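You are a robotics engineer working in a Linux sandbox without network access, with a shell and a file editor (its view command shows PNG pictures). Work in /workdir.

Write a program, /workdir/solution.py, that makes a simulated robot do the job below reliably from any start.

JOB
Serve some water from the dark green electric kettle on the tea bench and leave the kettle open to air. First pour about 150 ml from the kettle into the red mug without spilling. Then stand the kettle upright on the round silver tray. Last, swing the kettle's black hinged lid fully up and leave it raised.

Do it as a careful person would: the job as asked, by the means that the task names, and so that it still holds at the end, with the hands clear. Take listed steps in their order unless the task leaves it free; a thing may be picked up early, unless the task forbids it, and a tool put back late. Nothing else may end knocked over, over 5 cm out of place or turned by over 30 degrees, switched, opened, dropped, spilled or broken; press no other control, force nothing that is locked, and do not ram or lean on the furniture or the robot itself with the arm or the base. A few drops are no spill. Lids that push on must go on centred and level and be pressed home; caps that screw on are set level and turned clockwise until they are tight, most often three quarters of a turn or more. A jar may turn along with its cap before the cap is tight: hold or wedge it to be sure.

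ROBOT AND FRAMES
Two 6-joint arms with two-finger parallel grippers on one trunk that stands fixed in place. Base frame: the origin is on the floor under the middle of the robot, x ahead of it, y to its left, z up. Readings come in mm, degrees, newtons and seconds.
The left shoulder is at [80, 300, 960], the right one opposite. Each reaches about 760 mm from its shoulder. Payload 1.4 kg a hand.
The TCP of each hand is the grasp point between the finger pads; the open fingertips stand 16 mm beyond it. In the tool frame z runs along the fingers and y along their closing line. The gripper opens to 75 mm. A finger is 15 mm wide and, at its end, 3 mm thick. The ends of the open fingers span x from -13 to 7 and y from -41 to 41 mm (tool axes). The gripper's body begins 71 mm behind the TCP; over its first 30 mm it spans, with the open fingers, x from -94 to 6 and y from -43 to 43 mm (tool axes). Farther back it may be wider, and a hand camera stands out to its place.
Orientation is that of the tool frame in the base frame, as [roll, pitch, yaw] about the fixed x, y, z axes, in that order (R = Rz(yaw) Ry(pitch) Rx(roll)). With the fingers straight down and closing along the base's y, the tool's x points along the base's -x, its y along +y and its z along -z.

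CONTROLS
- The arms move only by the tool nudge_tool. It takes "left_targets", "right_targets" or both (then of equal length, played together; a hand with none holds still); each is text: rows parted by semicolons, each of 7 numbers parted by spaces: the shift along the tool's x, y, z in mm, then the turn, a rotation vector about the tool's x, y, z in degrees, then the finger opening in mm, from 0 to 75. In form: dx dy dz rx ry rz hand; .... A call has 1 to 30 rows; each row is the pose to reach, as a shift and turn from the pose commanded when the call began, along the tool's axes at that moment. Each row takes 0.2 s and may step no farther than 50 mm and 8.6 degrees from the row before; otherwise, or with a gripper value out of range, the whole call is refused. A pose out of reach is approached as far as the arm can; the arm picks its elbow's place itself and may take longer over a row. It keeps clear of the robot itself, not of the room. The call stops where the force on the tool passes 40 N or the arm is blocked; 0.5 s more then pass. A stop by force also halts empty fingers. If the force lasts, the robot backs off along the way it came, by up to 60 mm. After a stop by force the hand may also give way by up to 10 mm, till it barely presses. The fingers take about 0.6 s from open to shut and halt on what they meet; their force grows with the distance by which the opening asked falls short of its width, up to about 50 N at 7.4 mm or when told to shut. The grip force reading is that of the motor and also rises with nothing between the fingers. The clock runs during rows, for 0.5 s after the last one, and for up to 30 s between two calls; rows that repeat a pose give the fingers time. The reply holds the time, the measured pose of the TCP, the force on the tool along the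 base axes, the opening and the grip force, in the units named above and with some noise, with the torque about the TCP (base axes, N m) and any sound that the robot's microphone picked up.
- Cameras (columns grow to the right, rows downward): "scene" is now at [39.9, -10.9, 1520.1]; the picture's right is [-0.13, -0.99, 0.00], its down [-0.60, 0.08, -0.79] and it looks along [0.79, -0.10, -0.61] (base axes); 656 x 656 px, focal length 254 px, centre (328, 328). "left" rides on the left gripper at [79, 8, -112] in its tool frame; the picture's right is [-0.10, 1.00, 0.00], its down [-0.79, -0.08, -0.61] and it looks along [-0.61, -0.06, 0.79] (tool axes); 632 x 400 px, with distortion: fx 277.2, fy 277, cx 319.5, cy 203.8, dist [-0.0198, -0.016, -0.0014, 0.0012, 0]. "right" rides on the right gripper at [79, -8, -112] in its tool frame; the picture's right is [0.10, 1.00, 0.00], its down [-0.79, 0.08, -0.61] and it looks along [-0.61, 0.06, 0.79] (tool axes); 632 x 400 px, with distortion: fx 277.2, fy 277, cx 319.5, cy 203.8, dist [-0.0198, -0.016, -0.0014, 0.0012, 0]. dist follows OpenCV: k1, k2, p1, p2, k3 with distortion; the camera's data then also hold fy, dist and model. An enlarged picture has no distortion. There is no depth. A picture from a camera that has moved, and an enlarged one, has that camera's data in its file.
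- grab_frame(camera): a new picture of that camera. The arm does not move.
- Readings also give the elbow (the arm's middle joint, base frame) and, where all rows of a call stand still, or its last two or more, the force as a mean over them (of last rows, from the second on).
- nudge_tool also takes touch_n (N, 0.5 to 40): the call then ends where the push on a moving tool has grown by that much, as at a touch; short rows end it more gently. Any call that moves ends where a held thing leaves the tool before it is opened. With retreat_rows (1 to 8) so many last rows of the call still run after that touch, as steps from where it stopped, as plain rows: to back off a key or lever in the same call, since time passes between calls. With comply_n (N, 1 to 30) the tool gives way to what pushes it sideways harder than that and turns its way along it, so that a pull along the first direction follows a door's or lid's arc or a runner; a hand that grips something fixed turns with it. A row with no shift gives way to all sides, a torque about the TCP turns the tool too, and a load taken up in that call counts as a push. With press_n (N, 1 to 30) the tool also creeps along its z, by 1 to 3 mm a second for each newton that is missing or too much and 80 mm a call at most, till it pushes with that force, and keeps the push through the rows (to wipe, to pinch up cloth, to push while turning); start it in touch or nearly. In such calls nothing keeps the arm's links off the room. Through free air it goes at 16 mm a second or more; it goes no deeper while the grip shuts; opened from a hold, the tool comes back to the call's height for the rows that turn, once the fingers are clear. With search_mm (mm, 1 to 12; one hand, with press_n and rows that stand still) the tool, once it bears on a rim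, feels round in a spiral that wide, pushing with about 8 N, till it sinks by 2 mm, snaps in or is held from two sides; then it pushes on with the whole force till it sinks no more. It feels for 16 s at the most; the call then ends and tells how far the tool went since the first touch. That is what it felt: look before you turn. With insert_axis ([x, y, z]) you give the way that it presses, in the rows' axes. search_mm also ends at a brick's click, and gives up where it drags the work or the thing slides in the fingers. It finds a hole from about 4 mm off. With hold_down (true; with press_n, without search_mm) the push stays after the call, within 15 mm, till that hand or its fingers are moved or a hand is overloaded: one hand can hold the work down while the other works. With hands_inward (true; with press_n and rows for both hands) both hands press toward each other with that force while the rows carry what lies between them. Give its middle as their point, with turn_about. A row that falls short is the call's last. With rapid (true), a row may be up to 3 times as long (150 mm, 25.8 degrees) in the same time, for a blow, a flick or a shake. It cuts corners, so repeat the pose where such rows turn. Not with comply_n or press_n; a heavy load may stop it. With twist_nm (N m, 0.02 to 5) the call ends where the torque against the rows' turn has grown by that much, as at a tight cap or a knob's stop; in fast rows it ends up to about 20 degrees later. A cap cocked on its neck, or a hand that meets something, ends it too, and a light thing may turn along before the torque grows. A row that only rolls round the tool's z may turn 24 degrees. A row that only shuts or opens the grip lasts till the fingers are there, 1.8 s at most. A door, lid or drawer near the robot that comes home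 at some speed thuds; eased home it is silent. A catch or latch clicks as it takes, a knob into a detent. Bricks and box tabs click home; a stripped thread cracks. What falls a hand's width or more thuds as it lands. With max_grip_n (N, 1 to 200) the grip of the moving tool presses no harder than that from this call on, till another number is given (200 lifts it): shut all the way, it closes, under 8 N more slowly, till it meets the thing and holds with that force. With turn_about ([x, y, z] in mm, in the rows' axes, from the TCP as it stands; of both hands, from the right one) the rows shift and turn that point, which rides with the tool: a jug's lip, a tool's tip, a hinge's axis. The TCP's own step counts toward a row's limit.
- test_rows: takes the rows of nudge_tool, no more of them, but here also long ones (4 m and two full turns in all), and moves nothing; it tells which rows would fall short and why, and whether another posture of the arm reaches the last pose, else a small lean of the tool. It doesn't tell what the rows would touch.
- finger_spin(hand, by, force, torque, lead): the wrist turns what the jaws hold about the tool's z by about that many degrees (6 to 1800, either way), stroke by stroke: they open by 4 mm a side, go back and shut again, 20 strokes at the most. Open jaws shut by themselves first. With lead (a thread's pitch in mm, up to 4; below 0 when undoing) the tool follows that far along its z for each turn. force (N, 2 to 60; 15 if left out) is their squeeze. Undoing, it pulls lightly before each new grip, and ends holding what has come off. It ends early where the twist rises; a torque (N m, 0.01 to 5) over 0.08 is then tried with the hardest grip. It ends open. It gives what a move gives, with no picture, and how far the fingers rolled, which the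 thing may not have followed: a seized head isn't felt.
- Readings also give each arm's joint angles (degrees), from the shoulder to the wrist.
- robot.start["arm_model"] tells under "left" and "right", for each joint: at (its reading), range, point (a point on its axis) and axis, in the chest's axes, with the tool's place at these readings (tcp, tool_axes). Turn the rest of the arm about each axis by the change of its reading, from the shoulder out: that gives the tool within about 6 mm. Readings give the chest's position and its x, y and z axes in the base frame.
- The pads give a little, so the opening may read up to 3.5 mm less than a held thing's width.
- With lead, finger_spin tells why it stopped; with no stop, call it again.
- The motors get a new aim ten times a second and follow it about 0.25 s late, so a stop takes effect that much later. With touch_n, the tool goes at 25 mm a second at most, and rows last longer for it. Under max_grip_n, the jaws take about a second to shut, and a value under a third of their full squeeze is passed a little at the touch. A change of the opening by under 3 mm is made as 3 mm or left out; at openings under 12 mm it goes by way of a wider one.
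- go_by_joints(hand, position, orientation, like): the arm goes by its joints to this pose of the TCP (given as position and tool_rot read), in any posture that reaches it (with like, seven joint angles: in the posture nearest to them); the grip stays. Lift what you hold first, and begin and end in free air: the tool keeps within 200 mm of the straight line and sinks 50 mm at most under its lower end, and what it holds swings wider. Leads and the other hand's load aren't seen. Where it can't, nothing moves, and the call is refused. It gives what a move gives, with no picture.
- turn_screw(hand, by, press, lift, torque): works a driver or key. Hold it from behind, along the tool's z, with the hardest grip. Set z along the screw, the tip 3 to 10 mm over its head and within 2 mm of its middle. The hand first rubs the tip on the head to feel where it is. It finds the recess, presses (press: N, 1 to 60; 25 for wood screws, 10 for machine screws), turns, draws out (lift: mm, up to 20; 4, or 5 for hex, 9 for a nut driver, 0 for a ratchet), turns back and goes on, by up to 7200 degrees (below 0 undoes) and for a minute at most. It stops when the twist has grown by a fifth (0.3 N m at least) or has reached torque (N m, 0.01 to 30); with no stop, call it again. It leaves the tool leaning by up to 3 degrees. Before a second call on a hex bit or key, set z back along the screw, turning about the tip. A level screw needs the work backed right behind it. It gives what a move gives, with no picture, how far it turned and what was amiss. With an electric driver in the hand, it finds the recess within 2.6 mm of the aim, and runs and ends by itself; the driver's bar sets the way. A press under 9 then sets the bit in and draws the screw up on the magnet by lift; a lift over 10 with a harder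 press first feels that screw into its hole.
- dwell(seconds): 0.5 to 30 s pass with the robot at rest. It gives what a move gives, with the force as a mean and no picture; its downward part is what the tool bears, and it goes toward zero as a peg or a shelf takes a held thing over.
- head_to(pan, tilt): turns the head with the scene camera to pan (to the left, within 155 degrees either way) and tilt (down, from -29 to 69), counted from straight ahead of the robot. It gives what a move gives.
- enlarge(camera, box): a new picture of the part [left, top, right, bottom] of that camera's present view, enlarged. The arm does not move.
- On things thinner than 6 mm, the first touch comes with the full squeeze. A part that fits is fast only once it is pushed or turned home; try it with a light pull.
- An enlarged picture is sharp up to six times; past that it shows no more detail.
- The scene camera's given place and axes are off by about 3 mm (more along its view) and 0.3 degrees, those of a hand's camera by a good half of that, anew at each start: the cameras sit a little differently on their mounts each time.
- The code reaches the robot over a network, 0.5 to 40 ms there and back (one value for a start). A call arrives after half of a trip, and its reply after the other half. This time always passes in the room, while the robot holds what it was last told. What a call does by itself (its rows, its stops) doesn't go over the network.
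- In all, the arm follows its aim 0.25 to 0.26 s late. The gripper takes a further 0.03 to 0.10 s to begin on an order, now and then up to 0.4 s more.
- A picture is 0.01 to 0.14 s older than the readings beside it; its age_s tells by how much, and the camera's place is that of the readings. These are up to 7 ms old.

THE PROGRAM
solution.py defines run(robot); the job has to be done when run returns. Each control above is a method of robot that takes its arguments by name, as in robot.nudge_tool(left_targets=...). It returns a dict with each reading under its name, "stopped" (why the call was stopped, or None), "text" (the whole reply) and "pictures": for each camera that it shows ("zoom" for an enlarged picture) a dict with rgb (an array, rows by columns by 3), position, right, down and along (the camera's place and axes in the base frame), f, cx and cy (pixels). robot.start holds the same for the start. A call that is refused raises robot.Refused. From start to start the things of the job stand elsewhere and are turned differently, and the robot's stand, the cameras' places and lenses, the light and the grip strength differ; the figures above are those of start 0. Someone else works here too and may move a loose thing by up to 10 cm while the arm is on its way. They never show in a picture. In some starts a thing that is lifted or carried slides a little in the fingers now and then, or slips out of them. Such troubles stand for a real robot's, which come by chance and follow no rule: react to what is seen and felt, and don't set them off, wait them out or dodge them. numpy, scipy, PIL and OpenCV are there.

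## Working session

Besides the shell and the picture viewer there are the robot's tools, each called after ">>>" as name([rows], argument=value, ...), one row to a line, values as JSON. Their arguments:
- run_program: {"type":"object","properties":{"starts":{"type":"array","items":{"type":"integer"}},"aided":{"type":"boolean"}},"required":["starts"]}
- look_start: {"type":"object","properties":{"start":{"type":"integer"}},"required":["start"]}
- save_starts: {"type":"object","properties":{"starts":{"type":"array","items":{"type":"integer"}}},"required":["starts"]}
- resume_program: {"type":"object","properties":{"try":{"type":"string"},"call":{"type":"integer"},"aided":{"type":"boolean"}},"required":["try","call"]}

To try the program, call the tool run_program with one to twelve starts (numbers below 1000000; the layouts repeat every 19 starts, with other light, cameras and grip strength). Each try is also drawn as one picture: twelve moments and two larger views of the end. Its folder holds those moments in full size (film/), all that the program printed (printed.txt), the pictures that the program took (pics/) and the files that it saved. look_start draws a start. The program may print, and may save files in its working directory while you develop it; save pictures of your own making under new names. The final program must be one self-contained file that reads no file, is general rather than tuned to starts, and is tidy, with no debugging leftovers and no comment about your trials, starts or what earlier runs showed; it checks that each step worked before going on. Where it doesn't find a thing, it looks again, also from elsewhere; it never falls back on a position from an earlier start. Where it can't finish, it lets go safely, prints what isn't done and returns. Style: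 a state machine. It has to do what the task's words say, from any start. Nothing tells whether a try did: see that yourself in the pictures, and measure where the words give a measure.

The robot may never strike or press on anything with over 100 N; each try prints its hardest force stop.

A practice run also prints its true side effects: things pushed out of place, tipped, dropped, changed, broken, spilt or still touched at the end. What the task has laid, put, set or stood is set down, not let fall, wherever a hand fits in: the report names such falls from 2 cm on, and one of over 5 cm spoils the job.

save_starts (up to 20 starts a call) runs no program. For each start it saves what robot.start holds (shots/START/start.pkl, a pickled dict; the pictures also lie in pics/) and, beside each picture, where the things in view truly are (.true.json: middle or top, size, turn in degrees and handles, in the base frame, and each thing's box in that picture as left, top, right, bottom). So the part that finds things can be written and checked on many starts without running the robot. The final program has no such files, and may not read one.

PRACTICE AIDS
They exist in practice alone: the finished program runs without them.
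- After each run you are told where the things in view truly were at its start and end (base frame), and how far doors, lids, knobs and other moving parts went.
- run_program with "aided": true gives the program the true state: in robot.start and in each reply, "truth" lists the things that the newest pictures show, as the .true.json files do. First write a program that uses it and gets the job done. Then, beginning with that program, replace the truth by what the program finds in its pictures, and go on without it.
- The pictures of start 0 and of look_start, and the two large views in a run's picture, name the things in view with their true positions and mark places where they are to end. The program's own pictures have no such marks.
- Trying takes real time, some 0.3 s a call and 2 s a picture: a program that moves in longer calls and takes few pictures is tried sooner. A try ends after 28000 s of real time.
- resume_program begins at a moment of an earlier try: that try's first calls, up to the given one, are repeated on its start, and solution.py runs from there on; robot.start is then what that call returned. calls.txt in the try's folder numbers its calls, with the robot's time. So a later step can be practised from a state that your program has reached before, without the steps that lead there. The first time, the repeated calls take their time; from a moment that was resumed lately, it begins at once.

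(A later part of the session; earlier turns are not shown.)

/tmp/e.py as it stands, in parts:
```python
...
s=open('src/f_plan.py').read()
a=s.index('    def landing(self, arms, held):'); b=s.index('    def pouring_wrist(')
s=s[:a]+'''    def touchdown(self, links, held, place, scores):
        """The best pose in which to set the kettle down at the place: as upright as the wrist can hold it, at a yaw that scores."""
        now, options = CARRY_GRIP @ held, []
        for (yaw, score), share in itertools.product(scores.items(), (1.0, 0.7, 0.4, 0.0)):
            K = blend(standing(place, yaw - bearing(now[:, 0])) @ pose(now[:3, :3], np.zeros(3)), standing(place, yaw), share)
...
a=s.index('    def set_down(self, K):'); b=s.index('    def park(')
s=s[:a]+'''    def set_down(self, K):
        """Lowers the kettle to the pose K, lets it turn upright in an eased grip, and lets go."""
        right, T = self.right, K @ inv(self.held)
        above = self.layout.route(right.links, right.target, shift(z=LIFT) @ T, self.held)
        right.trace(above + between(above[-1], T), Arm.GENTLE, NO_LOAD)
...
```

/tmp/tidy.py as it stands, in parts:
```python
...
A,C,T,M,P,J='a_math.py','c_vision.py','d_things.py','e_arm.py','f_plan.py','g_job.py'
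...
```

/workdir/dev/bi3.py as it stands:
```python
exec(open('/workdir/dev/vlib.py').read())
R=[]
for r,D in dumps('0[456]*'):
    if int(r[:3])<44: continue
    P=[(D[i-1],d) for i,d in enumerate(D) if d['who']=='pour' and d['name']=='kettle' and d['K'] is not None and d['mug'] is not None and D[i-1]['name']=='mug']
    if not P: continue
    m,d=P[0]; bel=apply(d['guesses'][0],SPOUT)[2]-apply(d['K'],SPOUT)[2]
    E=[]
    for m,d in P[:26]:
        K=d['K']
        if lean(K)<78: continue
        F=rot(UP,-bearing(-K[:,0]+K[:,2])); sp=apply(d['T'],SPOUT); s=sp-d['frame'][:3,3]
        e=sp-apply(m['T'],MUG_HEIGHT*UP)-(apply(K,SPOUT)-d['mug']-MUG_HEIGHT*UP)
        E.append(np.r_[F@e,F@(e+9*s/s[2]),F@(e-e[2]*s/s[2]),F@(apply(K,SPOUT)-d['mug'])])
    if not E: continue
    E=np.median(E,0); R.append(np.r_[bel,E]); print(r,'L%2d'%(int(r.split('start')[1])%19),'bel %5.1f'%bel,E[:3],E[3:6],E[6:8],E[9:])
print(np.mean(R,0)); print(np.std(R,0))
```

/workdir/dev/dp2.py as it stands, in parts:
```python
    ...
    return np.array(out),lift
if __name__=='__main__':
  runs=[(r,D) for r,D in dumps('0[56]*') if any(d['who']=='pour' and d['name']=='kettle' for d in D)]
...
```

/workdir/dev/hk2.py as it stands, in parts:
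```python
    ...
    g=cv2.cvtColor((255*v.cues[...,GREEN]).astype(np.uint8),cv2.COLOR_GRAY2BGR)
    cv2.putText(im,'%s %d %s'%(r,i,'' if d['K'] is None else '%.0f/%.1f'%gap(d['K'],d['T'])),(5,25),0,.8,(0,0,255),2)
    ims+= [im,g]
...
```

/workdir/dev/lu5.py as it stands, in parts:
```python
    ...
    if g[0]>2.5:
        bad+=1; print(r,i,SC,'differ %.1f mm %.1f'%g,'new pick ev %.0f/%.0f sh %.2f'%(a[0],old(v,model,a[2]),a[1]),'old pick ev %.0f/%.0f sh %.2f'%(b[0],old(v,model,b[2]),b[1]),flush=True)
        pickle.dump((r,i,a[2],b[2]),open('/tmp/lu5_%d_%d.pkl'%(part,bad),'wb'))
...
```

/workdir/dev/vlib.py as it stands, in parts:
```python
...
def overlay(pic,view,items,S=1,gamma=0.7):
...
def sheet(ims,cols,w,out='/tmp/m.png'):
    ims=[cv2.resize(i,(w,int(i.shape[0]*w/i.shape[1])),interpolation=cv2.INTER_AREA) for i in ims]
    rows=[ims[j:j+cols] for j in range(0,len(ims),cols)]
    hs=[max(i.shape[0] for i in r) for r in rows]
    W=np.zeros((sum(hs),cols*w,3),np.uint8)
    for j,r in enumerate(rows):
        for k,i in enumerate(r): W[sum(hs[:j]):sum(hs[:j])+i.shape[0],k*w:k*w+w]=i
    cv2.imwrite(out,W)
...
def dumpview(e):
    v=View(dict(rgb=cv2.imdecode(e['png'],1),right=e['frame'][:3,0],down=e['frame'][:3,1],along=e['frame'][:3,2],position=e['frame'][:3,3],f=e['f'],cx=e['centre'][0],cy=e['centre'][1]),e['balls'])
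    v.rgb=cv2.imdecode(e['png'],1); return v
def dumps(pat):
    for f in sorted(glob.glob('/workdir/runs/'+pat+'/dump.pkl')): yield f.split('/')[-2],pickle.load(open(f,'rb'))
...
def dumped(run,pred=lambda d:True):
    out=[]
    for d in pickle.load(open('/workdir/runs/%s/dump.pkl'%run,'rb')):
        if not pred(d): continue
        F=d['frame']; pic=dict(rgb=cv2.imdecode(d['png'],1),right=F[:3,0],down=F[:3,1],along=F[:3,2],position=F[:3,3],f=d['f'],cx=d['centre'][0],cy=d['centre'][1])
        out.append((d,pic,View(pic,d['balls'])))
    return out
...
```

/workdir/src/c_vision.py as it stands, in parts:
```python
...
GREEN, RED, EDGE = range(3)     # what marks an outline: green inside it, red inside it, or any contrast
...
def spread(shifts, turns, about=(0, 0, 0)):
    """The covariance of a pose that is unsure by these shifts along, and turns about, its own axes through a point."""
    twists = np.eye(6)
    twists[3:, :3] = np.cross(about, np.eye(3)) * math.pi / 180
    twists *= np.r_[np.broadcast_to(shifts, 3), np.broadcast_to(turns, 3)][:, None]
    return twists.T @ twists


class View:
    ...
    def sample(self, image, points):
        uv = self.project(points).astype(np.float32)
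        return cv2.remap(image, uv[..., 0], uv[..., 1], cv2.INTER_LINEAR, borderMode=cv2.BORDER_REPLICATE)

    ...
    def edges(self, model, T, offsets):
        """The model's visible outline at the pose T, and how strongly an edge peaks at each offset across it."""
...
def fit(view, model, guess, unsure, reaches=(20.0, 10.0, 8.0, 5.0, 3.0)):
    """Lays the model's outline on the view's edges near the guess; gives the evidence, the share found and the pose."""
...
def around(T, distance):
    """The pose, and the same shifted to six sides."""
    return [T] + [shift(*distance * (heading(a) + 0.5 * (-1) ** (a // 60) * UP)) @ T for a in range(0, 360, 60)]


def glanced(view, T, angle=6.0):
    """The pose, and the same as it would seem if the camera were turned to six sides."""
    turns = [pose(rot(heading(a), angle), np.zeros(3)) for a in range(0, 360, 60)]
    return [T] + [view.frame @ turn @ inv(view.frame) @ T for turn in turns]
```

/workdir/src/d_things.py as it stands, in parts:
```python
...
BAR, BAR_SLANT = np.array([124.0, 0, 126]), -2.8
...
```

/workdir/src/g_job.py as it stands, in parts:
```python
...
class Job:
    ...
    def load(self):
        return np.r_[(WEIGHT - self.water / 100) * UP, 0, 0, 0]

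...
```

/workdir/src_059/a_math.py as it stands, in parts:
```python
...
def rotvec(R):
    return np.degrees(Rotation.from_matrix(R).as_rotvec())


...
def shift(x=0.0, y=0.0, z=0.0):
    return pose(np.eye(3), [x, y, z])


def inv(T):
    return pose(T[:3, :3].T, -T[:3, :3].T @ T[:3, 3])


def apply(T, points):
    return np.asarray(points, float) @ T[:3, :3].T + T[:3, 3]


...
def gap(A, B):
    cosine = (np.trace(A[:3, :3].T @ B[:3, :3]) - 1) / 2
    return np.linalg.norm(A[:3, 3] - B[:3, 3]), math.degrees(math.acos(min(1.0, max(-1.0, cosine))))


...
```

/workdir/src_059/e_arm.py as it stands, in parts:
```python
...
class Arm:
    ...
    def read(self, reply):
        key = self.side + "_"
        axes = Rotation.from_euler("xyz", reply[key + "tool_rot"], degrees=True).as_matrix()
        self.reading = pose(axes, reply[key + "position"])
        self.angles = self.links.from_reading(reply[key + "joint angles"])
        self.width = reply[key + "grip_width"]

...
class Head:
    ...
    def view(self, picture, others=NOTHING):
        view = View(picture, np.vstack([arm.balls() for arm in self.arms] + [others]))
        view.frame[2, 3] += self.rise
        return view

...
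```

```bash
cd /workdir; ./sm 068 | cut -c1-150; python3 dev/bi3.py | tail -n 8; ./lg 068_start278 "==|line_up|Trouble" 170 | tail -n 32; echo; ./lg 068_start133 "==|check_load|swung|Trouble|WATER" 170
```

```text
068_start125 L11 take carr aim pour plac unla swin | pours 24 tilt 92.4 -16..-12 0..4 122..145 | tugs 2 | minfit 0.42@27 find_mug |  207 313.3 end tru
068_start132 L18 turn turn take carr aim pour plac unla swin | pours 23 tilt 94.9 -17..-11 -5..1 124..148 | tugs 1 | minfit 0.55@70 find_mug |  258 38
068_start133 L0 turn take put_ turn take put_ take carr aim pour plac unla swin | pours 26 tilt 94.1 -14..-8 -8..-1 120..139 | tugs 3 | minfit 0.34@14
068_start261 L14 take carr aim pour plac unla swin | pours 23 tilt 94.1 -19..-15 -9..-4 116..139 | tugs 1 | minfit 0.26@38 pour |  212 319.5 end trueK
068_start278 L12 turn take carr aim pour plac unla reco unla swin | pours 24 tilt 92.2 -19..-13 0..7 126..148 | tugs 1 | minfit 0.38@49 find_mug |  26
068_start297 L12 turn take carr aim pour plac unla swin | pours 24 tilt 93.1 -18..-11 0..7 125..147 | tugs 1 | minfit 0.38@54 find_mug |  233 342.9 en
068_start125 L11 bel  -4.6 [ -1.1 -11.5 -10.9] [ 0.  -2.4 -1.9] [ 0.4 -0.7] [-14.3   3.  127.1]
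068_start132 L18 bel -14.9 [ -6.4  -5.3 -10.1] [-1.9  2.3 -1.1] [-1.3  3.4] [-13.3  -2.8 127.1]
068_start133 L 0 bel  -7.9 [-4.6 -3.3 -4.9] [-4.4  5.9  4.1] [-4.5  1.6] [-12.8  -5.2 121.4]
068_start261 L14 bel -13.9 [-2.4 -1.9 -6.6] [1.4 4.3 2.4] [0.4 2.6] [-16.6  -8.  122.8]
068_start278 L12 bel  -6.9 [  0.9 -13.1 -12.1] [ 1.2 -2.8 -3.1] [1.3 1.1] [-15.6   3.8 129.1]
068_start297 L12 bel  -8.0 [ -1.5 -15.1 -15.4] [-2.  -4.8 -6.4] [-2.1  2.1] [-13.2   5.4 133.9]
[ -9.   -2.9  -6.   -9.1   0.    1.8  -0.1  -0.1   2.    0.  -14.6   1.8 127.3]
[5.2 2.1 4.1 2.9 1.5 3.2 2.9 1.3 1.1 0.  2.3 4.7 3.2]
 33 54.3 fit line_up kettle 88/100 ev85 [509.8 108.5 954.2] moved 1/0.4 vs true [-12.2 4. 24. ] [1.7 4.5 0.9]
 36 58.4 fit line_up kettle 90/100 ev73 [523.6 99.6 917. ] moved 5/2.9 vs true [9.8 2.6 -5.2] [0.1 1. 3.2]
 47 78.7 == carry trueK [517.4 -263.1 1114.6] yaw -135 lean 29.8 lid -0.0
 50 83.1 == aim trueK [385.2 -459.9 1116.6] yaw -151 lean 50.9 lid -0.0
 57 92.0 == pour trueK [384.9 -460.3 1116.8] yaw -152 lean 51.0 lid -0.0
 140 205.6 == place trueK [398.1 -467.8 1017.3] yaw -153 lean 50.5 lid -0.0
 155 232.2 == survey trueK [592.3 -140.1 924. ] yaw -124 lean 0.0 lid -0.0
 160 233.2 == unlatch trueK [592.3 -140.1 924. ] yaw -124 lean 0.0 lid -0.0
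 163 241.2 fit line_up kettle 76/100 ev101 [599. -140.2 918.4] moved 9/2.0 vs true [9.8 1.3 -2.5] [-1.5 -1.5 -0.4]
 163 241.2 fit line_up kettle 84/100 ev104 [595.6 -135.7 912.6] moved 8/3.8 vs true [6. 9.3 -5.9] [1.5 -2.6 1.6]
 168 247.5 fit line_up kettle 78/100 ev75 [606.2 -128.2 922.7] moved 7/1.9 vs true [15.3 9.3 -2.3] [-1.9 0.4 -0.5]
 171 249.6 fit line_up kettle 84/100 ev78 [592.2 -126.9 921.7] moved 9/2.2 vs true [3.8 10.3 -2.3] [-2.4 -0.1 0.1]
 176 257.1 fit line_up kettle 71/100 ev76 [602.9 -136.2 928.7] moved 9/4.6 vs true [1. 9.8 4.1] [0.4 0.2 -4.5]
 176 257.1 fit line_up kettle 76/100 ev77 [610.5 -133. 932.2] moved 9/13.2 vs true [-11.2 33.7 7.7] [0.4 0.1 -17.7]
 181 263.1 fit line_up kettle 59/100 ev13 FAIL [605.8 -152.1 909.9] moved 24/5.5 vs true [10.9 -1.6 -7.4] [4.2 -3.4 1. ]
 181 263.1 == recover trueK [592.9 -140.1 924.1] yaw -124 lean 0.2 lid -0.0
 187 278.5 == survey trueK [592.3 -140.2 923.9] yaw -124 lean 0.1 lid -0.0
 192 279.5 == unlatch trueK [592.3 -140.2 923.9] yaw -124 lean 0.1 lid -0.0
 195 287.5 fit line_up kettle 79/100 ev102 [595.8 -136.9 923.4] moved 7/1.6 vs true [3.1 2.4 -1.2] [-1.3 0.3 -1. ]
 195 287.5 fit line_up kettle 78/100 ev102 [595.8 -136.7 923.5] moved 0/0.1 vs true [3.1 2.4 -1.3] [-1.3 0.3 -1. ]
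 200 294.2 fit line_up kettle 80/100 ev76 [598.5 -123.5 919.4] moved 8/1.6 vs true [10.6 14.3 -3.9] [-1.2 -0.4 1.3]
 205 301.7 fit line_up kettle 73/100 ev50 [595. -131.9 894.4] moved 27/7.1 vs true [19.2 7.8 -21.9] [-6. -4. 0.3]
 205 301.7 fit line_up kettle 75/100 ev58 [598.6 -135.8 896.1] moved 6/8.1 vs true [38.2 1.2 -17.2] [-5.2 -5.9 8.2]
 209 306.9 fit line_up kettle 76/100 ev76 [595. -144.7 928.6] moved 16/1.4 vs true [4.8 -7.7 3.4] [-0.5 0.5 1.3]
 212 309.2 fit line_up kettle 79/100 ev67 [598.6 -126.3 924.5] moved 6/6.2 vs true [15.7 4.8 -2.1] [0. 1.2 6.2]
 214 310.5 fit line_up kettle 77/100 ev67 [596.9 -130.2 922.1] moved 3/2.2 vs true [6.9 7. -2.8] [0.4 0.4 2.3]
 235 349.4 == survey trueK [599.9 -143.1 923.8] yaw -124 lean 0.3 lid 2.9
 240 350.4 == swing trueK [599.9 -143.1 923.8] yaw -124 lean 0.3 lid 2.9
 243 359.5 fit line_up kettle 77/100 ev97 [601.7 -138.4 924.3] moved 7/1.0 vs true [-1.7 5.4 -0.4] [0.8 0.3 -0.3]
 243 359.5 fit line_up kettle 84/100 ev99 [597.5 -130.9 922.7] moved 9/1.2 vs true [-3.3 10.4 -2.6] [0.2 0.7 0.6]
 247 365.3 fit line_up kettle 85/100 ev74 [611.9 -135.8 922.4] moved 6/0.4 vs true [11.8 7.3 -1.1] [-0.3 -0.2 0. ]
 259 389.9 == survey trueK [596.9 -140.4 923.8] yaw -125 lean 0.2 lid 81.8

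 0 0.0 == prepare trueK [593.1 153.8 920. ] yaw -174 lean 0.1 lid -0.0
 2 7.5 == survey trueK [593.1 153.8 920. ] yaw -174 lean 0.1 lid -0.0
 7 8.6 == turn trueK [593.1 153.8 920. ] yaw -174 lean 0.1 lid -0.0
 24 44.9 == survey trueK [514.1 68.5 919.9] yaw -98 lean 0.1 lid -0.0
 29 45.9 == take trueK [514.1 68.5 919.9] yaw -98 lean 0.1 lid -0.0
 46 76.8 fit check_load kettle 46/100 ev12 FAIL [532.1 -228.9 1116.9] moved 35/6.3 vs true [-2. -16.6 6.8] [18.3 8.2 18. ]
 46 76.8 fit swung_kettle kettle 95/100 ev43 [516.9 -219.7 1098.7] moved 56/39.6 vs true [2.5 2.4 -3.4] [1.8 0.7 0.9]
 46 76.8 == put_back trueK [512. -220.6 1101.8] yaw -164 lean 30.7 lid -0.0
 49 82.5 fit check_load kettle 90/100 ev43 [541.2 -158.9 1097. ] moved 15/0.9 vs true [11.6 2.1 -11.5] [1.9 0.7 0.3]
 57 104.4 == survey trueK [512.8 62.7 919.9] yaw -121 lean 0.2 lid -0.0
 62 105.4 == turn trueK [512.8 62.7 919.9] yaw -121 lean 0.2 lid -0.0
 79 136.3 == survey trueK [525.2 67.4 920. ] yaw -104 lean 0.1 lid -0.0
 84 137.3 == take trueK [525.2 67.4 920. ] yaw -104 lean 0.1 lid -0.0
 103 170.0 fit check_load kettle 57/100 ev16 FAIL [523.3 -234.9 1119.4] moved 20/6.8 vs true [-5.2 3.1 8.4] [10.3 2.9 8.4]
 103 170.0 fit swung_kettle kettle 85/100 ev46 [527.3 -239. 1096.6] moved 66/39.4 vs true [5.3 21.6 -10.3] [-1.1 -0.9 -11.8]
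 103 170.0 == put_back trueK [518.8 -237.7 1108.4] yaw -157 lean 28.8 lid -0.0
 107 176.7 fit check_load kettle 83/100 ev36 [555.7 -188.6 1096.5] moved 19/5.9 vs true [9.8 32.2 -20.3] [0.5 0.8 -16.9]
 114 196.5 == survey trueK [502.1 65.3 920. ] yaw -105 lean 0.0 lid -0.0
 119 197.5 == take trueK [502.1 65.3 920. ] yaw -105 lean 0.0 lid -0.0
 140 231.2 fit check_load kettle 92/100 ev93 [511.4 -186.5 1106.1] moved 9/5.8 vs true [1.4 2. -4.2] [-0.2 0. 0.5]
 140 231.2 == carry trueK [511. -189.7 1110.2] yaw -133 lean 23.9 lid -0.0
 145 237.3 == aim trueK [370.2 -432.6 1110.4] yaw -151 lean 50.5 lid -0.0
 152 247.3 == pour trueK [369.6 -432.8 1110.4] yaw -151 lean 50.6 lid -0.0
 155 249.2 WATER tilt 52.0 [0. 74.1] lean 50.8 spout [-31.9 7. 181.7] err [1.4 -0.1 0.9]
 158 251.6 WATER tilt 52.0 [0. 74.1] lean 49.4 spout [-30.2 2.8 186.6] err [-5.6 0.8 8.1]
 161 254.3 WATER tilt 52.0 [0. 74.1] lean 49.8 spout [-26.3 -2.5 177.1] err [-5.9 -0.2 9.3]
 164 257.7 WATER tilt 60.0 [0. 74.1] lean 57.7 spout [-17.1 -7.8 145.9] err [-6.5 -1.9 4.7]
 168 263.0 WATER tilt 62.0 [0. 74.1] lean 59.9 spout [-12.5 -8.1 139.4] err [-5.9 -2.8 2.2]
 172 268.5 WATER tilt 64.0 [0. 74.1] lean 61.8 spout [-13.8 -5.1 136.1] err [-7.1 -4.5 3.4]
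 176 273.9 WATER tilt 66.0 [0. 74.1] lean 63.6 spout [-12.6 -1.9 130.1] err [-6.9 -3. 3.6]
 180 279.3 WATER tilt 68.0 [0. 74.1] lean 65.8 spout [-12.5 -3. 123.4] err [-6.3 -3.2 3.3]
 184 284.7 WATER tilt 70.0 [0. 74.1] lean 67.5 spout [-12. -2. 125.3] err [-5.9 -3.2 3. ]
 188 290.1 WATER tilt 72.0 [0. 74.1] lean 69.8 spout [-14.3 -1.2 124.6] err [-6.9 -3.6 3.7]
 192 295.5 WATER tilt 74.0 [0. 74.1] lean 71.8 spout [-11.3 -1. 124.8] err [-6.1 -3. 3.3]
 196 300.9 WATER tilt 76.0 [0. 74.1] lean 73.4 spout [-12.3 -1.8 126.9] err [-6.6 -3.5 4.5]
 200 306.3 WATER tilt 78.0 [0. 74.1] lean 75.7 spout [-14.1 -2.6 124.5] err [-6.7 -3.8 5.8]
 204 311.6 WATER tilt 80.0 [0. 74.1] lean 77.6 spout [-13.5 -3.5 123.6] err [-6.7 -4.1 6.1]
 208 317.1 WATER tilt 82.0 [0. 74.1] lean 79.5 spout [-13.3 -4.6 123.8] err [-6.7 -4.5 6.4]
 212 322.4 WATER tilt 84.0 [0. 74.1] lean 81.3 spout [-12.4 -5.1 121.1] err [-6.4 -4.1 5.5]
 216 327.7 WATER tilt 86.0 [0. 74.1] lean 83.2 spout [-14.4 -5.7 121.1] err [-7.8 -4.8 5.5]
 220 333.1 WATER tilt 88.0 [0. 74.1] lean 85.6 spout [-13.2 -3.4 122. ] err [-6.4 -4. 6.6]
 224 338.5 WATER tilt 90.0 [72.5 72.5] lean 87.9 spout [-13.1 -5. 121.8] err [-7.1 -4.2 7.1]
 225 338.5 WATER tilt 90.0 [78. 78.] lean 87.9 spout [-13.1 -5. 121.8] err [-7.1 -4.2 7.1]
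 226 338.5 WATER tilt 90.0 [72. 72.] lean 87.9 spout [-13.1 -5. 121.8] err [-7.1 -4.2 7.1]
 230 344.2 WATER tilt 92.0 [105.8 105.8] lean 89.5 spout [-8.9 -7. 121.7] err [-6. -4.3 7.9]
 234 349.6 WATER tilt 93.6 [136.4 136.4] lean 91.4 spout [-11.5 -5.1 120.4] err [-6.2 -3.9 7. ]
 238 354.1 WATER tilt 94.1 [142.9 142.9] lean 91.6 spout [-9.7 -6.4 120.5] err [-6.9 -3.8 6.3]
 239 354.1 WATER tilt 94.1 [141.1 141.1] lean 91.6 spout [-9.7 -6.4 120.5] err [-6.9 -3.8 6.3]
 240 354.1 WATER tilt 94.1 [144.7 144.7] lean 91.6 spout [-9.7 -6.4 120.5] err [-6.9 -3.8 6.3]
 242 365.6 == place trueK [392.1 -435.2 1024. ] yaw -153 lean 50.5 lid -0.0
 246 372.2 fit check_load kettle 83/100 ev150 [515. -232.2 1088.8] moved 2/4.2 vs true [2.1 1.4 -3.2] [-0. 0.1 1. ]
 256 391.7 == survey trueK [534.2 -160.7 924.1] yaw -126 lean 0.1 lid -0.0
 261 392.7 == unlatch trueK [534.2 -160.7 924.1] yaw -126 lean 0.1 lid -0.0
 301 468.5 == survey trueK [534.8 -160.2 924.1] yaw -126 lean 0.1 lid 2.9
 306 469.5 == swing trueK [534.8 -160.2 924.1] yaw -126 lean 0.1 lid 2.9
 327 511.7 == survey trueK [531.9 -159.2 923.7] yaw -127 lean 0.3 lid 81.7
```

```bash
cd /workdir; cat > dev/lu6.py <<'E'
exec(open('/workdir/dev/vlib.py').read())
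import sys
def old(view, model, T, width=0.9):
    offsets = np.linspace(-2.5 * width, 2.5 * width, 17)
    rows, peaks = view.edges(model, T, offsets)
    return (peaks @ np.exp(-0.5 * (offsets / width) ** 2)).sum() - 0.25 * len(rows)
D=pickle.load(open('runs/%s/dump.pkl'%sys.argv[1],'rb')); ims=[]
for i,d in enumerate(D):
    if d['who']=='line_up' and d['call'] in map(int,sys.argv[2:]):
        v=dumpview(d); m=partial(kettle_model,lid=d['lid'])
        F=[fit(v,m,g,d['a'][0]) for g in d['guesses']]
        print(d['call'],i)
        for f in F: print('    new %.0f old %.0f sh %.2f'%(f[0],old(v,m,f[2]),f[1]),apply(f[2],BAR)-apply(d['K'],BAR),rotvec((inv(d['K'])@f[2])[:3,:3]))
        im=overlay(dict(rgb=v.rgb),v,[(m,d['T'])]); cv2.putText(im,str(d['call']),(5,25),0,.8,(0,0,255),2); ims.append(im)
sheet(ims,2,900)
E
python3 dev/lu6.py 068_start278 176 181 205 209 212
```

```text
176 66
    new 76 old 77 sh 0.71 [1.  9.8 4.1] [ 0.4  0.2 -4.5]
    new 43 old 44 sh 0.54 [ -5.3   8.4 -14.2] [-0.2 -1.4 -4. ]
    new 68 old 68 sh 0.73 [12.1  5.7  4.2] [-2.  -0.6  1.5]
    new 44 old 46 sh 0.60 [37.7 22.  19. ] [ 0.5  0.2 -2.9]
    new 39 old 40 sh 0.59 [13.7 13.2 17.4] [ 0.5  0.3 -4. ]
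    new 76 old 76 sh 0.71 [0.9 9.9 4. ] [ 0.5  0.3 -4.6]
    new 75 old 76 sh 0.72 [1.  9.9 4.2] [ 0.5  0.2 -4.5]
176 67
    new 75 old 75 sh 0.73 [ 1.  10.   4.2] [ 0.4  0.2 -4.6]
    new 53 old 53 sh 0.62 [-4.4 33.1 23.6] [ -0.4  -1.3 -16.7]
    new 77 old 79 sh 0.76 [-11.2  33.7   7.7] [  0.4   0.1 -17.7]
    new 61 old 63 sh 0.73 [ 9.1 13.9  7.7] [ 0.4  0.2 -4.9]
    new 68 old 68 sh 0.68 [-5.3 10.  -4.5] [ 2.1  3.  -5.8]
    new 76 old 76 sh 0.73 [1.  9.9 4.2] [ 0.4  0.2 -4.5]
    new 76 old 76 sh 0.70 [1.  9.9 4.2] [ 0.4  0.1 -4.5]
181 68
    new 13 old 36 sh 0.59 [10.9 -1.6 -7.4] [ 4.2 -3.4  1. ]
    new 7 old 30 sh 0.59 [15.  -0.8  2.4] [ 3.4 -4.6  1.6]
    new 7 old 29 sh 0.56 [12.7 -2.3  1. ] [ 5.2 -1.3  1.6]
    new 6 old 27 sh 0.53 [ 6.9 -0.1  1.1] [ 5.5 -1.1 -1. ]
    new 5 old 29 sh 0.60 [ 6.2 -0.5 -7.6] [ 5.2 -1.9 -0.8]
    new 5 old 27 sh 0.53 [ 9.7 -1.6  1.4] [6.2 0.5 0.4]
    new 9 old 31 sh 0.60 [ 9.9 -1.4 -4.8] [ 4.6 -2.5  0.5]
205 75
    new 27 old 37 sh 0.53 [19.9  3.6 -3.7] [-0.   1.5 -3.4]
    new 50 old 70 sh 0.73 [ 19.2   7.8 -21.9] [-6.  -4.   0.3]
    new 50 old 69 sh 0.73 [ 19.4   7.6 -21.9] [-6.1 -4.1  0.5]
    new 2 old 23 sh 0.53 [ 2.8 15.6  7.5] [ 2.5 -6.9  5.4]
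    new -7 old 11 sh 0.49 [ 1.6 16.1 16. ] [5.5 1.1 3.2]
    new 18 old 27 sh 0.47 [-13.   -7.5   8.1] [ 1.3  4.3 -5.9]
    new 33 old 42 sh 0.55 [-14.   -6.2 -15.2] [-0.3  0.9 -4.7]
205 76
    new 50 old 69 sh 0.73 [ 19.3   7.8 -21.8] [-6.1 -4.1  0.4]
    new 51 old 70 sh 0.73 [ 19.5   7.7 -21.8] [-6.1 -4.1  0.5]
    new 50 old 70 sh 0.73 [ 19.4   7.7 -21.8] [-6.1 -4.1  0.4]
    new 50 old 70 sh 0.73 [ 19.3   7.8 -22. ] [-6.  -4.   0.4]
    new 51 old 70 sh 0.73 [ 19.3   7.8 -21.8] [-6.  -4.1  0.4]
    new 41 old 60 sh 0.67 [ 25.7   8.6 -23.2] [-2.4 -1.4 -0.4]
    new 58 old 79 sh 0.75 [ 38.2   1.2 -17.2] [-5.2 -5.9  8.2]
209 77
    new 75 old 81 sh 0.76 [ 5.  -7.8  3.3] [-0.5  0.6  1.4]
    new 76 old 82 sh 0.76 [ 4.8 -7.7  3.4] [-0.5  0.5  1.3]
    new 44 old 47 sh 0.60 [13.2  2.  -0.1] [-0.5 -0.2 -0.4]
    new 55 old 58 sh 0.60 [ 4.6 15.  -2.3] [-0.4  0.4 -8. ]
    new 75 old 80 sh 0.74 [ 2.1 -7.1  1.6] [0.  1.6 0.3]
    new 75 old 81 sh 0.72 [ 3.9 -7.4  3.4] [-0.4  0.6  1. ]
    new 75 old 81 sh 0.75 [ 5.  -7.9  3.2] [-0.5  0.6  1.4]
212 78
    new 64 old 68 sh 0.73 [ 5.   7.6 -0.7] [-0.5  0.1  1.9]
    new 67 old 69 sh 0.79 [15.7  4.8 -2.1] [0.  1.2 6.2]
    new 65 old 69 sh 0.74 [ 5.1  7.5 -0.8] [-0.6  0.   2. ]
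    new 65 old 69 sh 0.73 [ 4.9  7.5 -1.1] [-0.5  0.1  1.9]
    new 64 old 69 sh 0.74 [ 4.6  7.6 -1.3] [-0.5  0.2  1.8]
    new 66 old 70 sh 0.74 [ 4.9  7.6 -0.7] [-0.6 -0.1  1.9]
    new 65 old 69 sh 0.73 [ 4.9  7.7 -0.8] [-0.5 -0.1  1.8]
```

View /tmp/m.png

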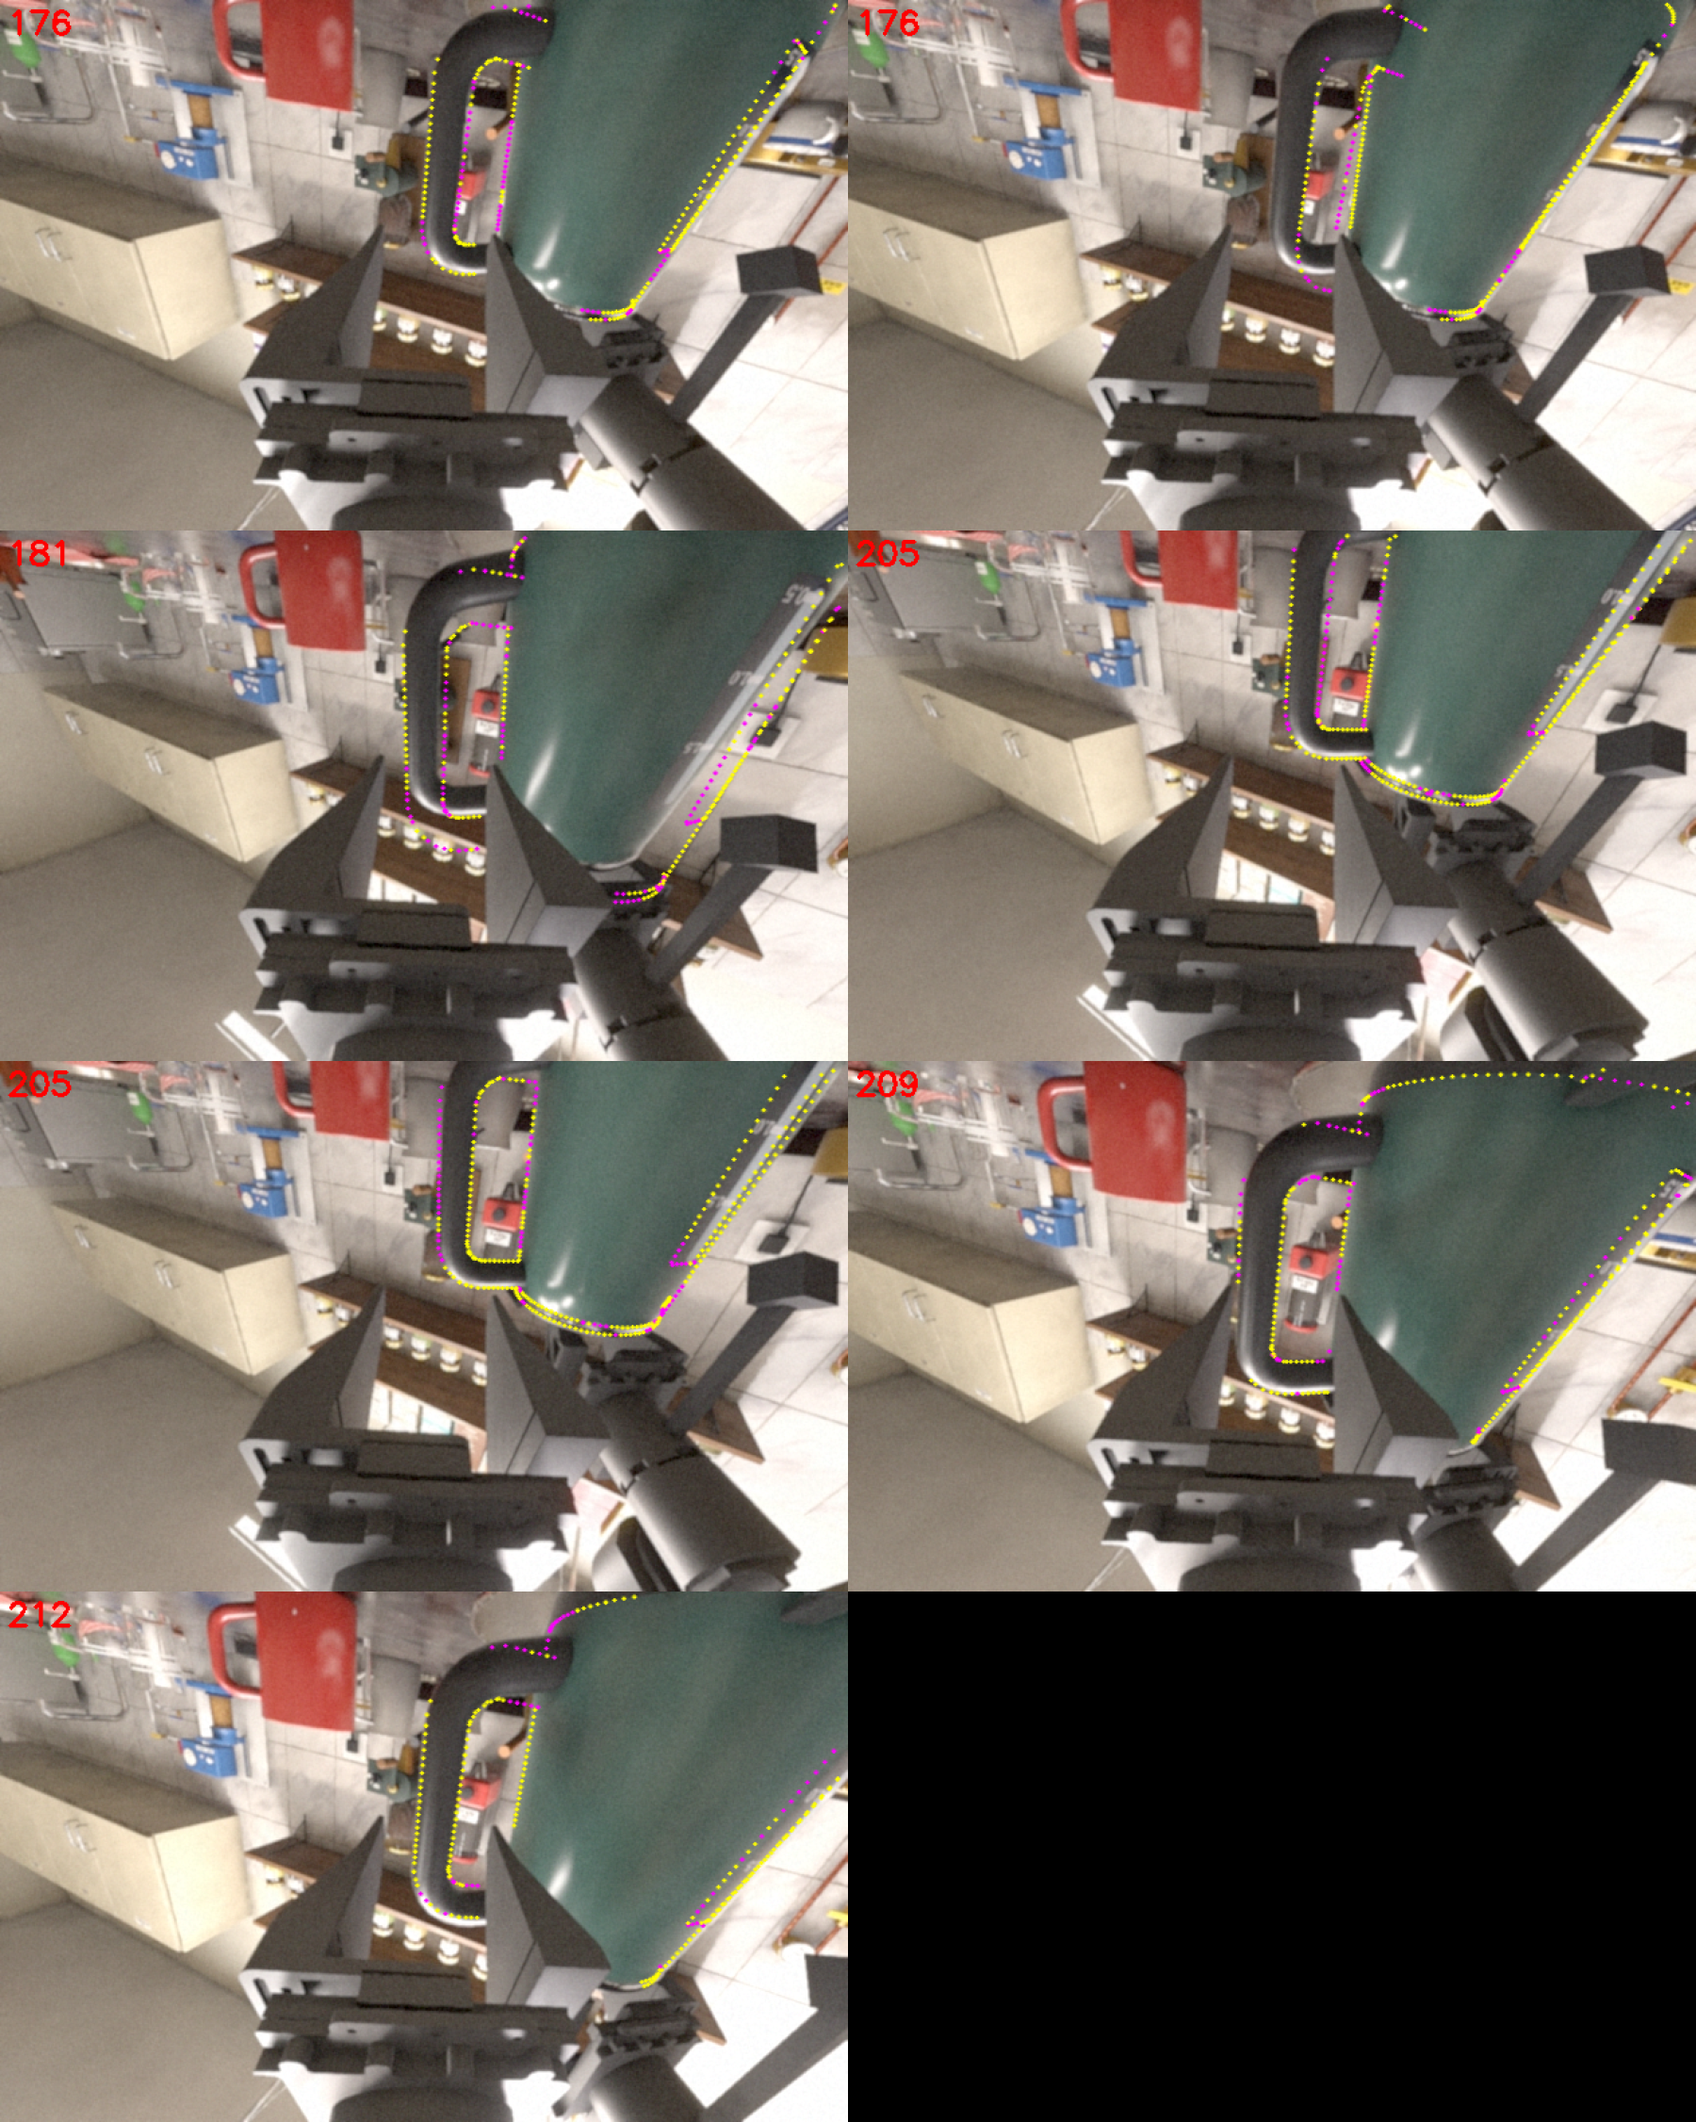

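```bash
cd /workdir; cat > dev/ev1.py <<'E'
exec(open('/workdir/dev/vlib.py').read())
import sys
cv2.setNumThreads(1)
def parts(v,T,model):
    off=np.linspace(-2.25,2.25,17); rows,peaks=v.edges(model,T,off)
    if len(rows)==0: return None
    hit=peaks@np.exp(-0.5*(off/0.9)**2)
    P,A=apply(T,rows[:,:3]),rows[:,3:6]@T[:3,:3].T
    c=v.sample(v.cues,P[:,None]-A[:,None]*np.array([4.,8,12])[:,None])
    return dict(hit=hit,rows=rows.astype(np.float32),c=c,T=T,eye=apply(inv(T),v.frame[:3,3]))
out=[]; E=[]
for r,D in dumps('0[456]*'):
    if int(r[:3])<49: continue
    for i,d in enumerate(D):
        if d['who']=='line_up' and d['T'] is not None and not (D[i-1]['who']=='line_up' and D[i-1]['call']==d['call']): E.append((r,i,d))
for r,i,d in E[int(sys.argv[1])::2]:
    SC=int(round(d['a'][0][0,0]**.5)); SC=15 if SC>10 else 5
    v=dumpview(d); K=d['guesses'][0]; model=partial(kettle_model,lid=d['lid']); U=spread(SC,1+SC/8,BAR)
    F=[fit(v,model,g,U) for g in (glanced(v,K) if SC>10 else around(K,SC))]
    b=max(F,key=lambda f:f[0])[2]
    F+=[fit(v,model,g,spread(15,3,BAR)) for g in around(b,15)]
    out.append((r,i,SC,K,[dict(p,sh=f[1]) for f in F for p in [parts(v,f[2],model)] if p]))
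pickle.dump(out,open('/tmp/ev1_%s.pkl'%sys.argv[1],'wb'))
E
time (python3 dev/ev1.py 0 &  python3 dev/ev1.py 1; wait)
```

```text
real	4m54.020s
user	9m31.184s
sys	0m1.550s
```

```bash
cd /workdir; cat > dev/ev2.py <<'E'
exec(open('/workdir/dev/vlib.py').read())
import sys
B=pickle.load(open('/tmp/ev1_0.pkl','rb'))+pickle.load(open('/tmp/ev1_1.pkl','rb'))
def col(p): return np.where(p['rows'][:,6]==GREEN,np.minimum(1,2*p['c'][...,GREEN].max(1)),1)
def once(p,s=2.5):
    d=p['rows'][:,:3]-p['eye']; n=np.linalg.norm(d,axis=1,keepdims=True); D=cdist(d/n,d/n)*n
    return 1/np.exp(-0.5*(D/s)**2).sum(1)*1.57
def score(p,k,K,SC):
    w=np.ones(len(p['hit']))
    if 'o' in k: w=np.minimum(1.2,once(p))
    e=(w*(p['hit']*col(p)-.25)).sum()
    if 'p' in k:
        t=gap(p['T']@shift(*BAR),K@shift(*BAR)); e-=0.7*((t[0]/SC)**2+(t[1]/(1.5+SC/6))**2)
    return e
G=lambda a,b:gap(a['T']@shift(*BAR),b['T']@shift(*BAR))
ims=[]
if __name__=='__main__':
  print(len(B))
  for r,i,SC,K,P in B:
    picks=[max(P,key=lambda p:score(p,k,K,SC)) for k in ('','o','p','op')]
    if max(G(picks[0],p)[0] for p in picks)>6:
        print(r,i,SC,[('%.0f/%.0f'%G(picks[0],p)) for p in picks[1:]],'off',['%.0f/%.0f'%G(dict(T=K),p) for p in picks],[[round(score(p,k,K,SC)) for p in picks] for k in ('','o')])
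        d=pickle.load(open('runs/%s/dump.pkl'%r,'rb'))[i]; v=dumpview(d); m=partial(kettle_model,lid=d['lid'])
        other=max(picks,key=lambda p:G(picks[0],p)[0])
        for p in (picks[0],other):
            im=overlay(dict(rgb=v.rgb),v,[(m,p['T'])]); cv2.putText(im,'%s %d %s'%(r,i,[k for k,q in zip(('-','o','p','op'),picks) if G(p,q)[0]<3]),(5,im.shape[0]-10),0,.6,(0,0,255),2); ims.append(im)
  sheet(ims[:24],4,500); 
  if len(ims)>24: sheet(ims[24:48],4,500,'/tmp/m2.png')
E
python3 dev/ev2.py
```

```text
289
049_start137 82 15 ['7/5', '0/0', '6/5'] off ['13/2', '17/4', '13/2', '17/4'] [[93, 89, 93, 89], [61, 69, 61, 69]]
054_start230 59 15 ['9/3', '0/0', '9/3'] off ['5/2', '7/4', '5/2', '7/4'] [[100, 96, 100, 96], [82, 84, 82, 84]]
054_start231 75 15 ['8/3', '0/0', '8/3'] off ['4/1', '4/3', '4/1', '4/3'] [[114, 113, 114, 113], [94, 97, 94, 97]]
054_start235 4 5 ['9/1', '0/0', '9/1'] off ['14/2', '5/2', '14/2', '5/2'] [[65, 54, 65, 54], [44, 44, 44, 44]]
054_start235 63 15 ['10/6', '1/0', '1/0'] off ['6/1', '5/6', '5/1', '5/1'] [[96, 83, 96, 96], [65, 67, 66, 66]]
061_start297 12 5 ['6/4', '0/0', '6/4'] off ['7/2', '8/2', '7/2', '8/2'] [[72, 71, 72, 71], [53, 54, 53, 54]]
067_start278 67 5 ['19/7', '0/0', '2/1'] off ['8/2', '21/6', '8/2', '9/2'] [[69, 65, 69, 68], [46, 47, 46, 46]]
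068_start125 59 15 ['10/5', '0/0', '10/5'] off ['12/2', '10/4', '12/2', '10/4'] [[86, 79, 86, 79], [60, 67, 60, 67]]
068_start132 76 5 ['13/3', '0/0', '13/3'] off ['9/3', '6/1', '9/3', '6/1'] [[80, 74, 80, 74], [51, 56, 51, 56]]
068_start278 66 15 ['12/7', '0/0', '12/7'] off ['10/5', '9/2', '10/5', '9/2'] [[77, 68, 77, 68], [47, 52, 47, 52]]
068_start278 75 15 ['19/13', '0/0', '0/0'] off ['26/3', '35/11', '26/3', '26/3'] [[61, 58, 61, 61], [40, 47, 40, 40]]
068_start278 78 5 ['0/0', '12/5', '12/5'] off ['9/6', '9/6', '3/2', '3/2'] [[68, 68, 66, 66], [49, 49, 45, 45]]
068_start278 83 15 ['6/1', '0/0', '6/1'] off ['10/1', '8/1', '10/1', '8/1'] [[99, 97, 99, 97], [83, 84, 82, 84]]
049_start140 77 15 ['8/3', '0/0', '1/1'] off ['3/1', '9/4', '3/1', '3/1'] [[107, 104, 107, 106], [90, 91, 90, 91]]
049_start142 3 15 ['0/0', '38/8', '38/8'] off ['57/8', '57/8', '38/2', '38/2'] [[26, 26, 21, 21], [22, 22, 19, 19]]
058_start278 9 5 ['0/0', '23/2', '19/3'] off ['22/5', '22/5', '2/3', '2/2'] [[53, 53, 50, 48], [38, 38, 34, 34]]
068_start278 68 5 ['0/0', '0/0', '22/7'] off ['34/5', '34/5', '34/5', '16/6'] [[43, 43, 43, 18], [24, 24, 24, 19]]
```

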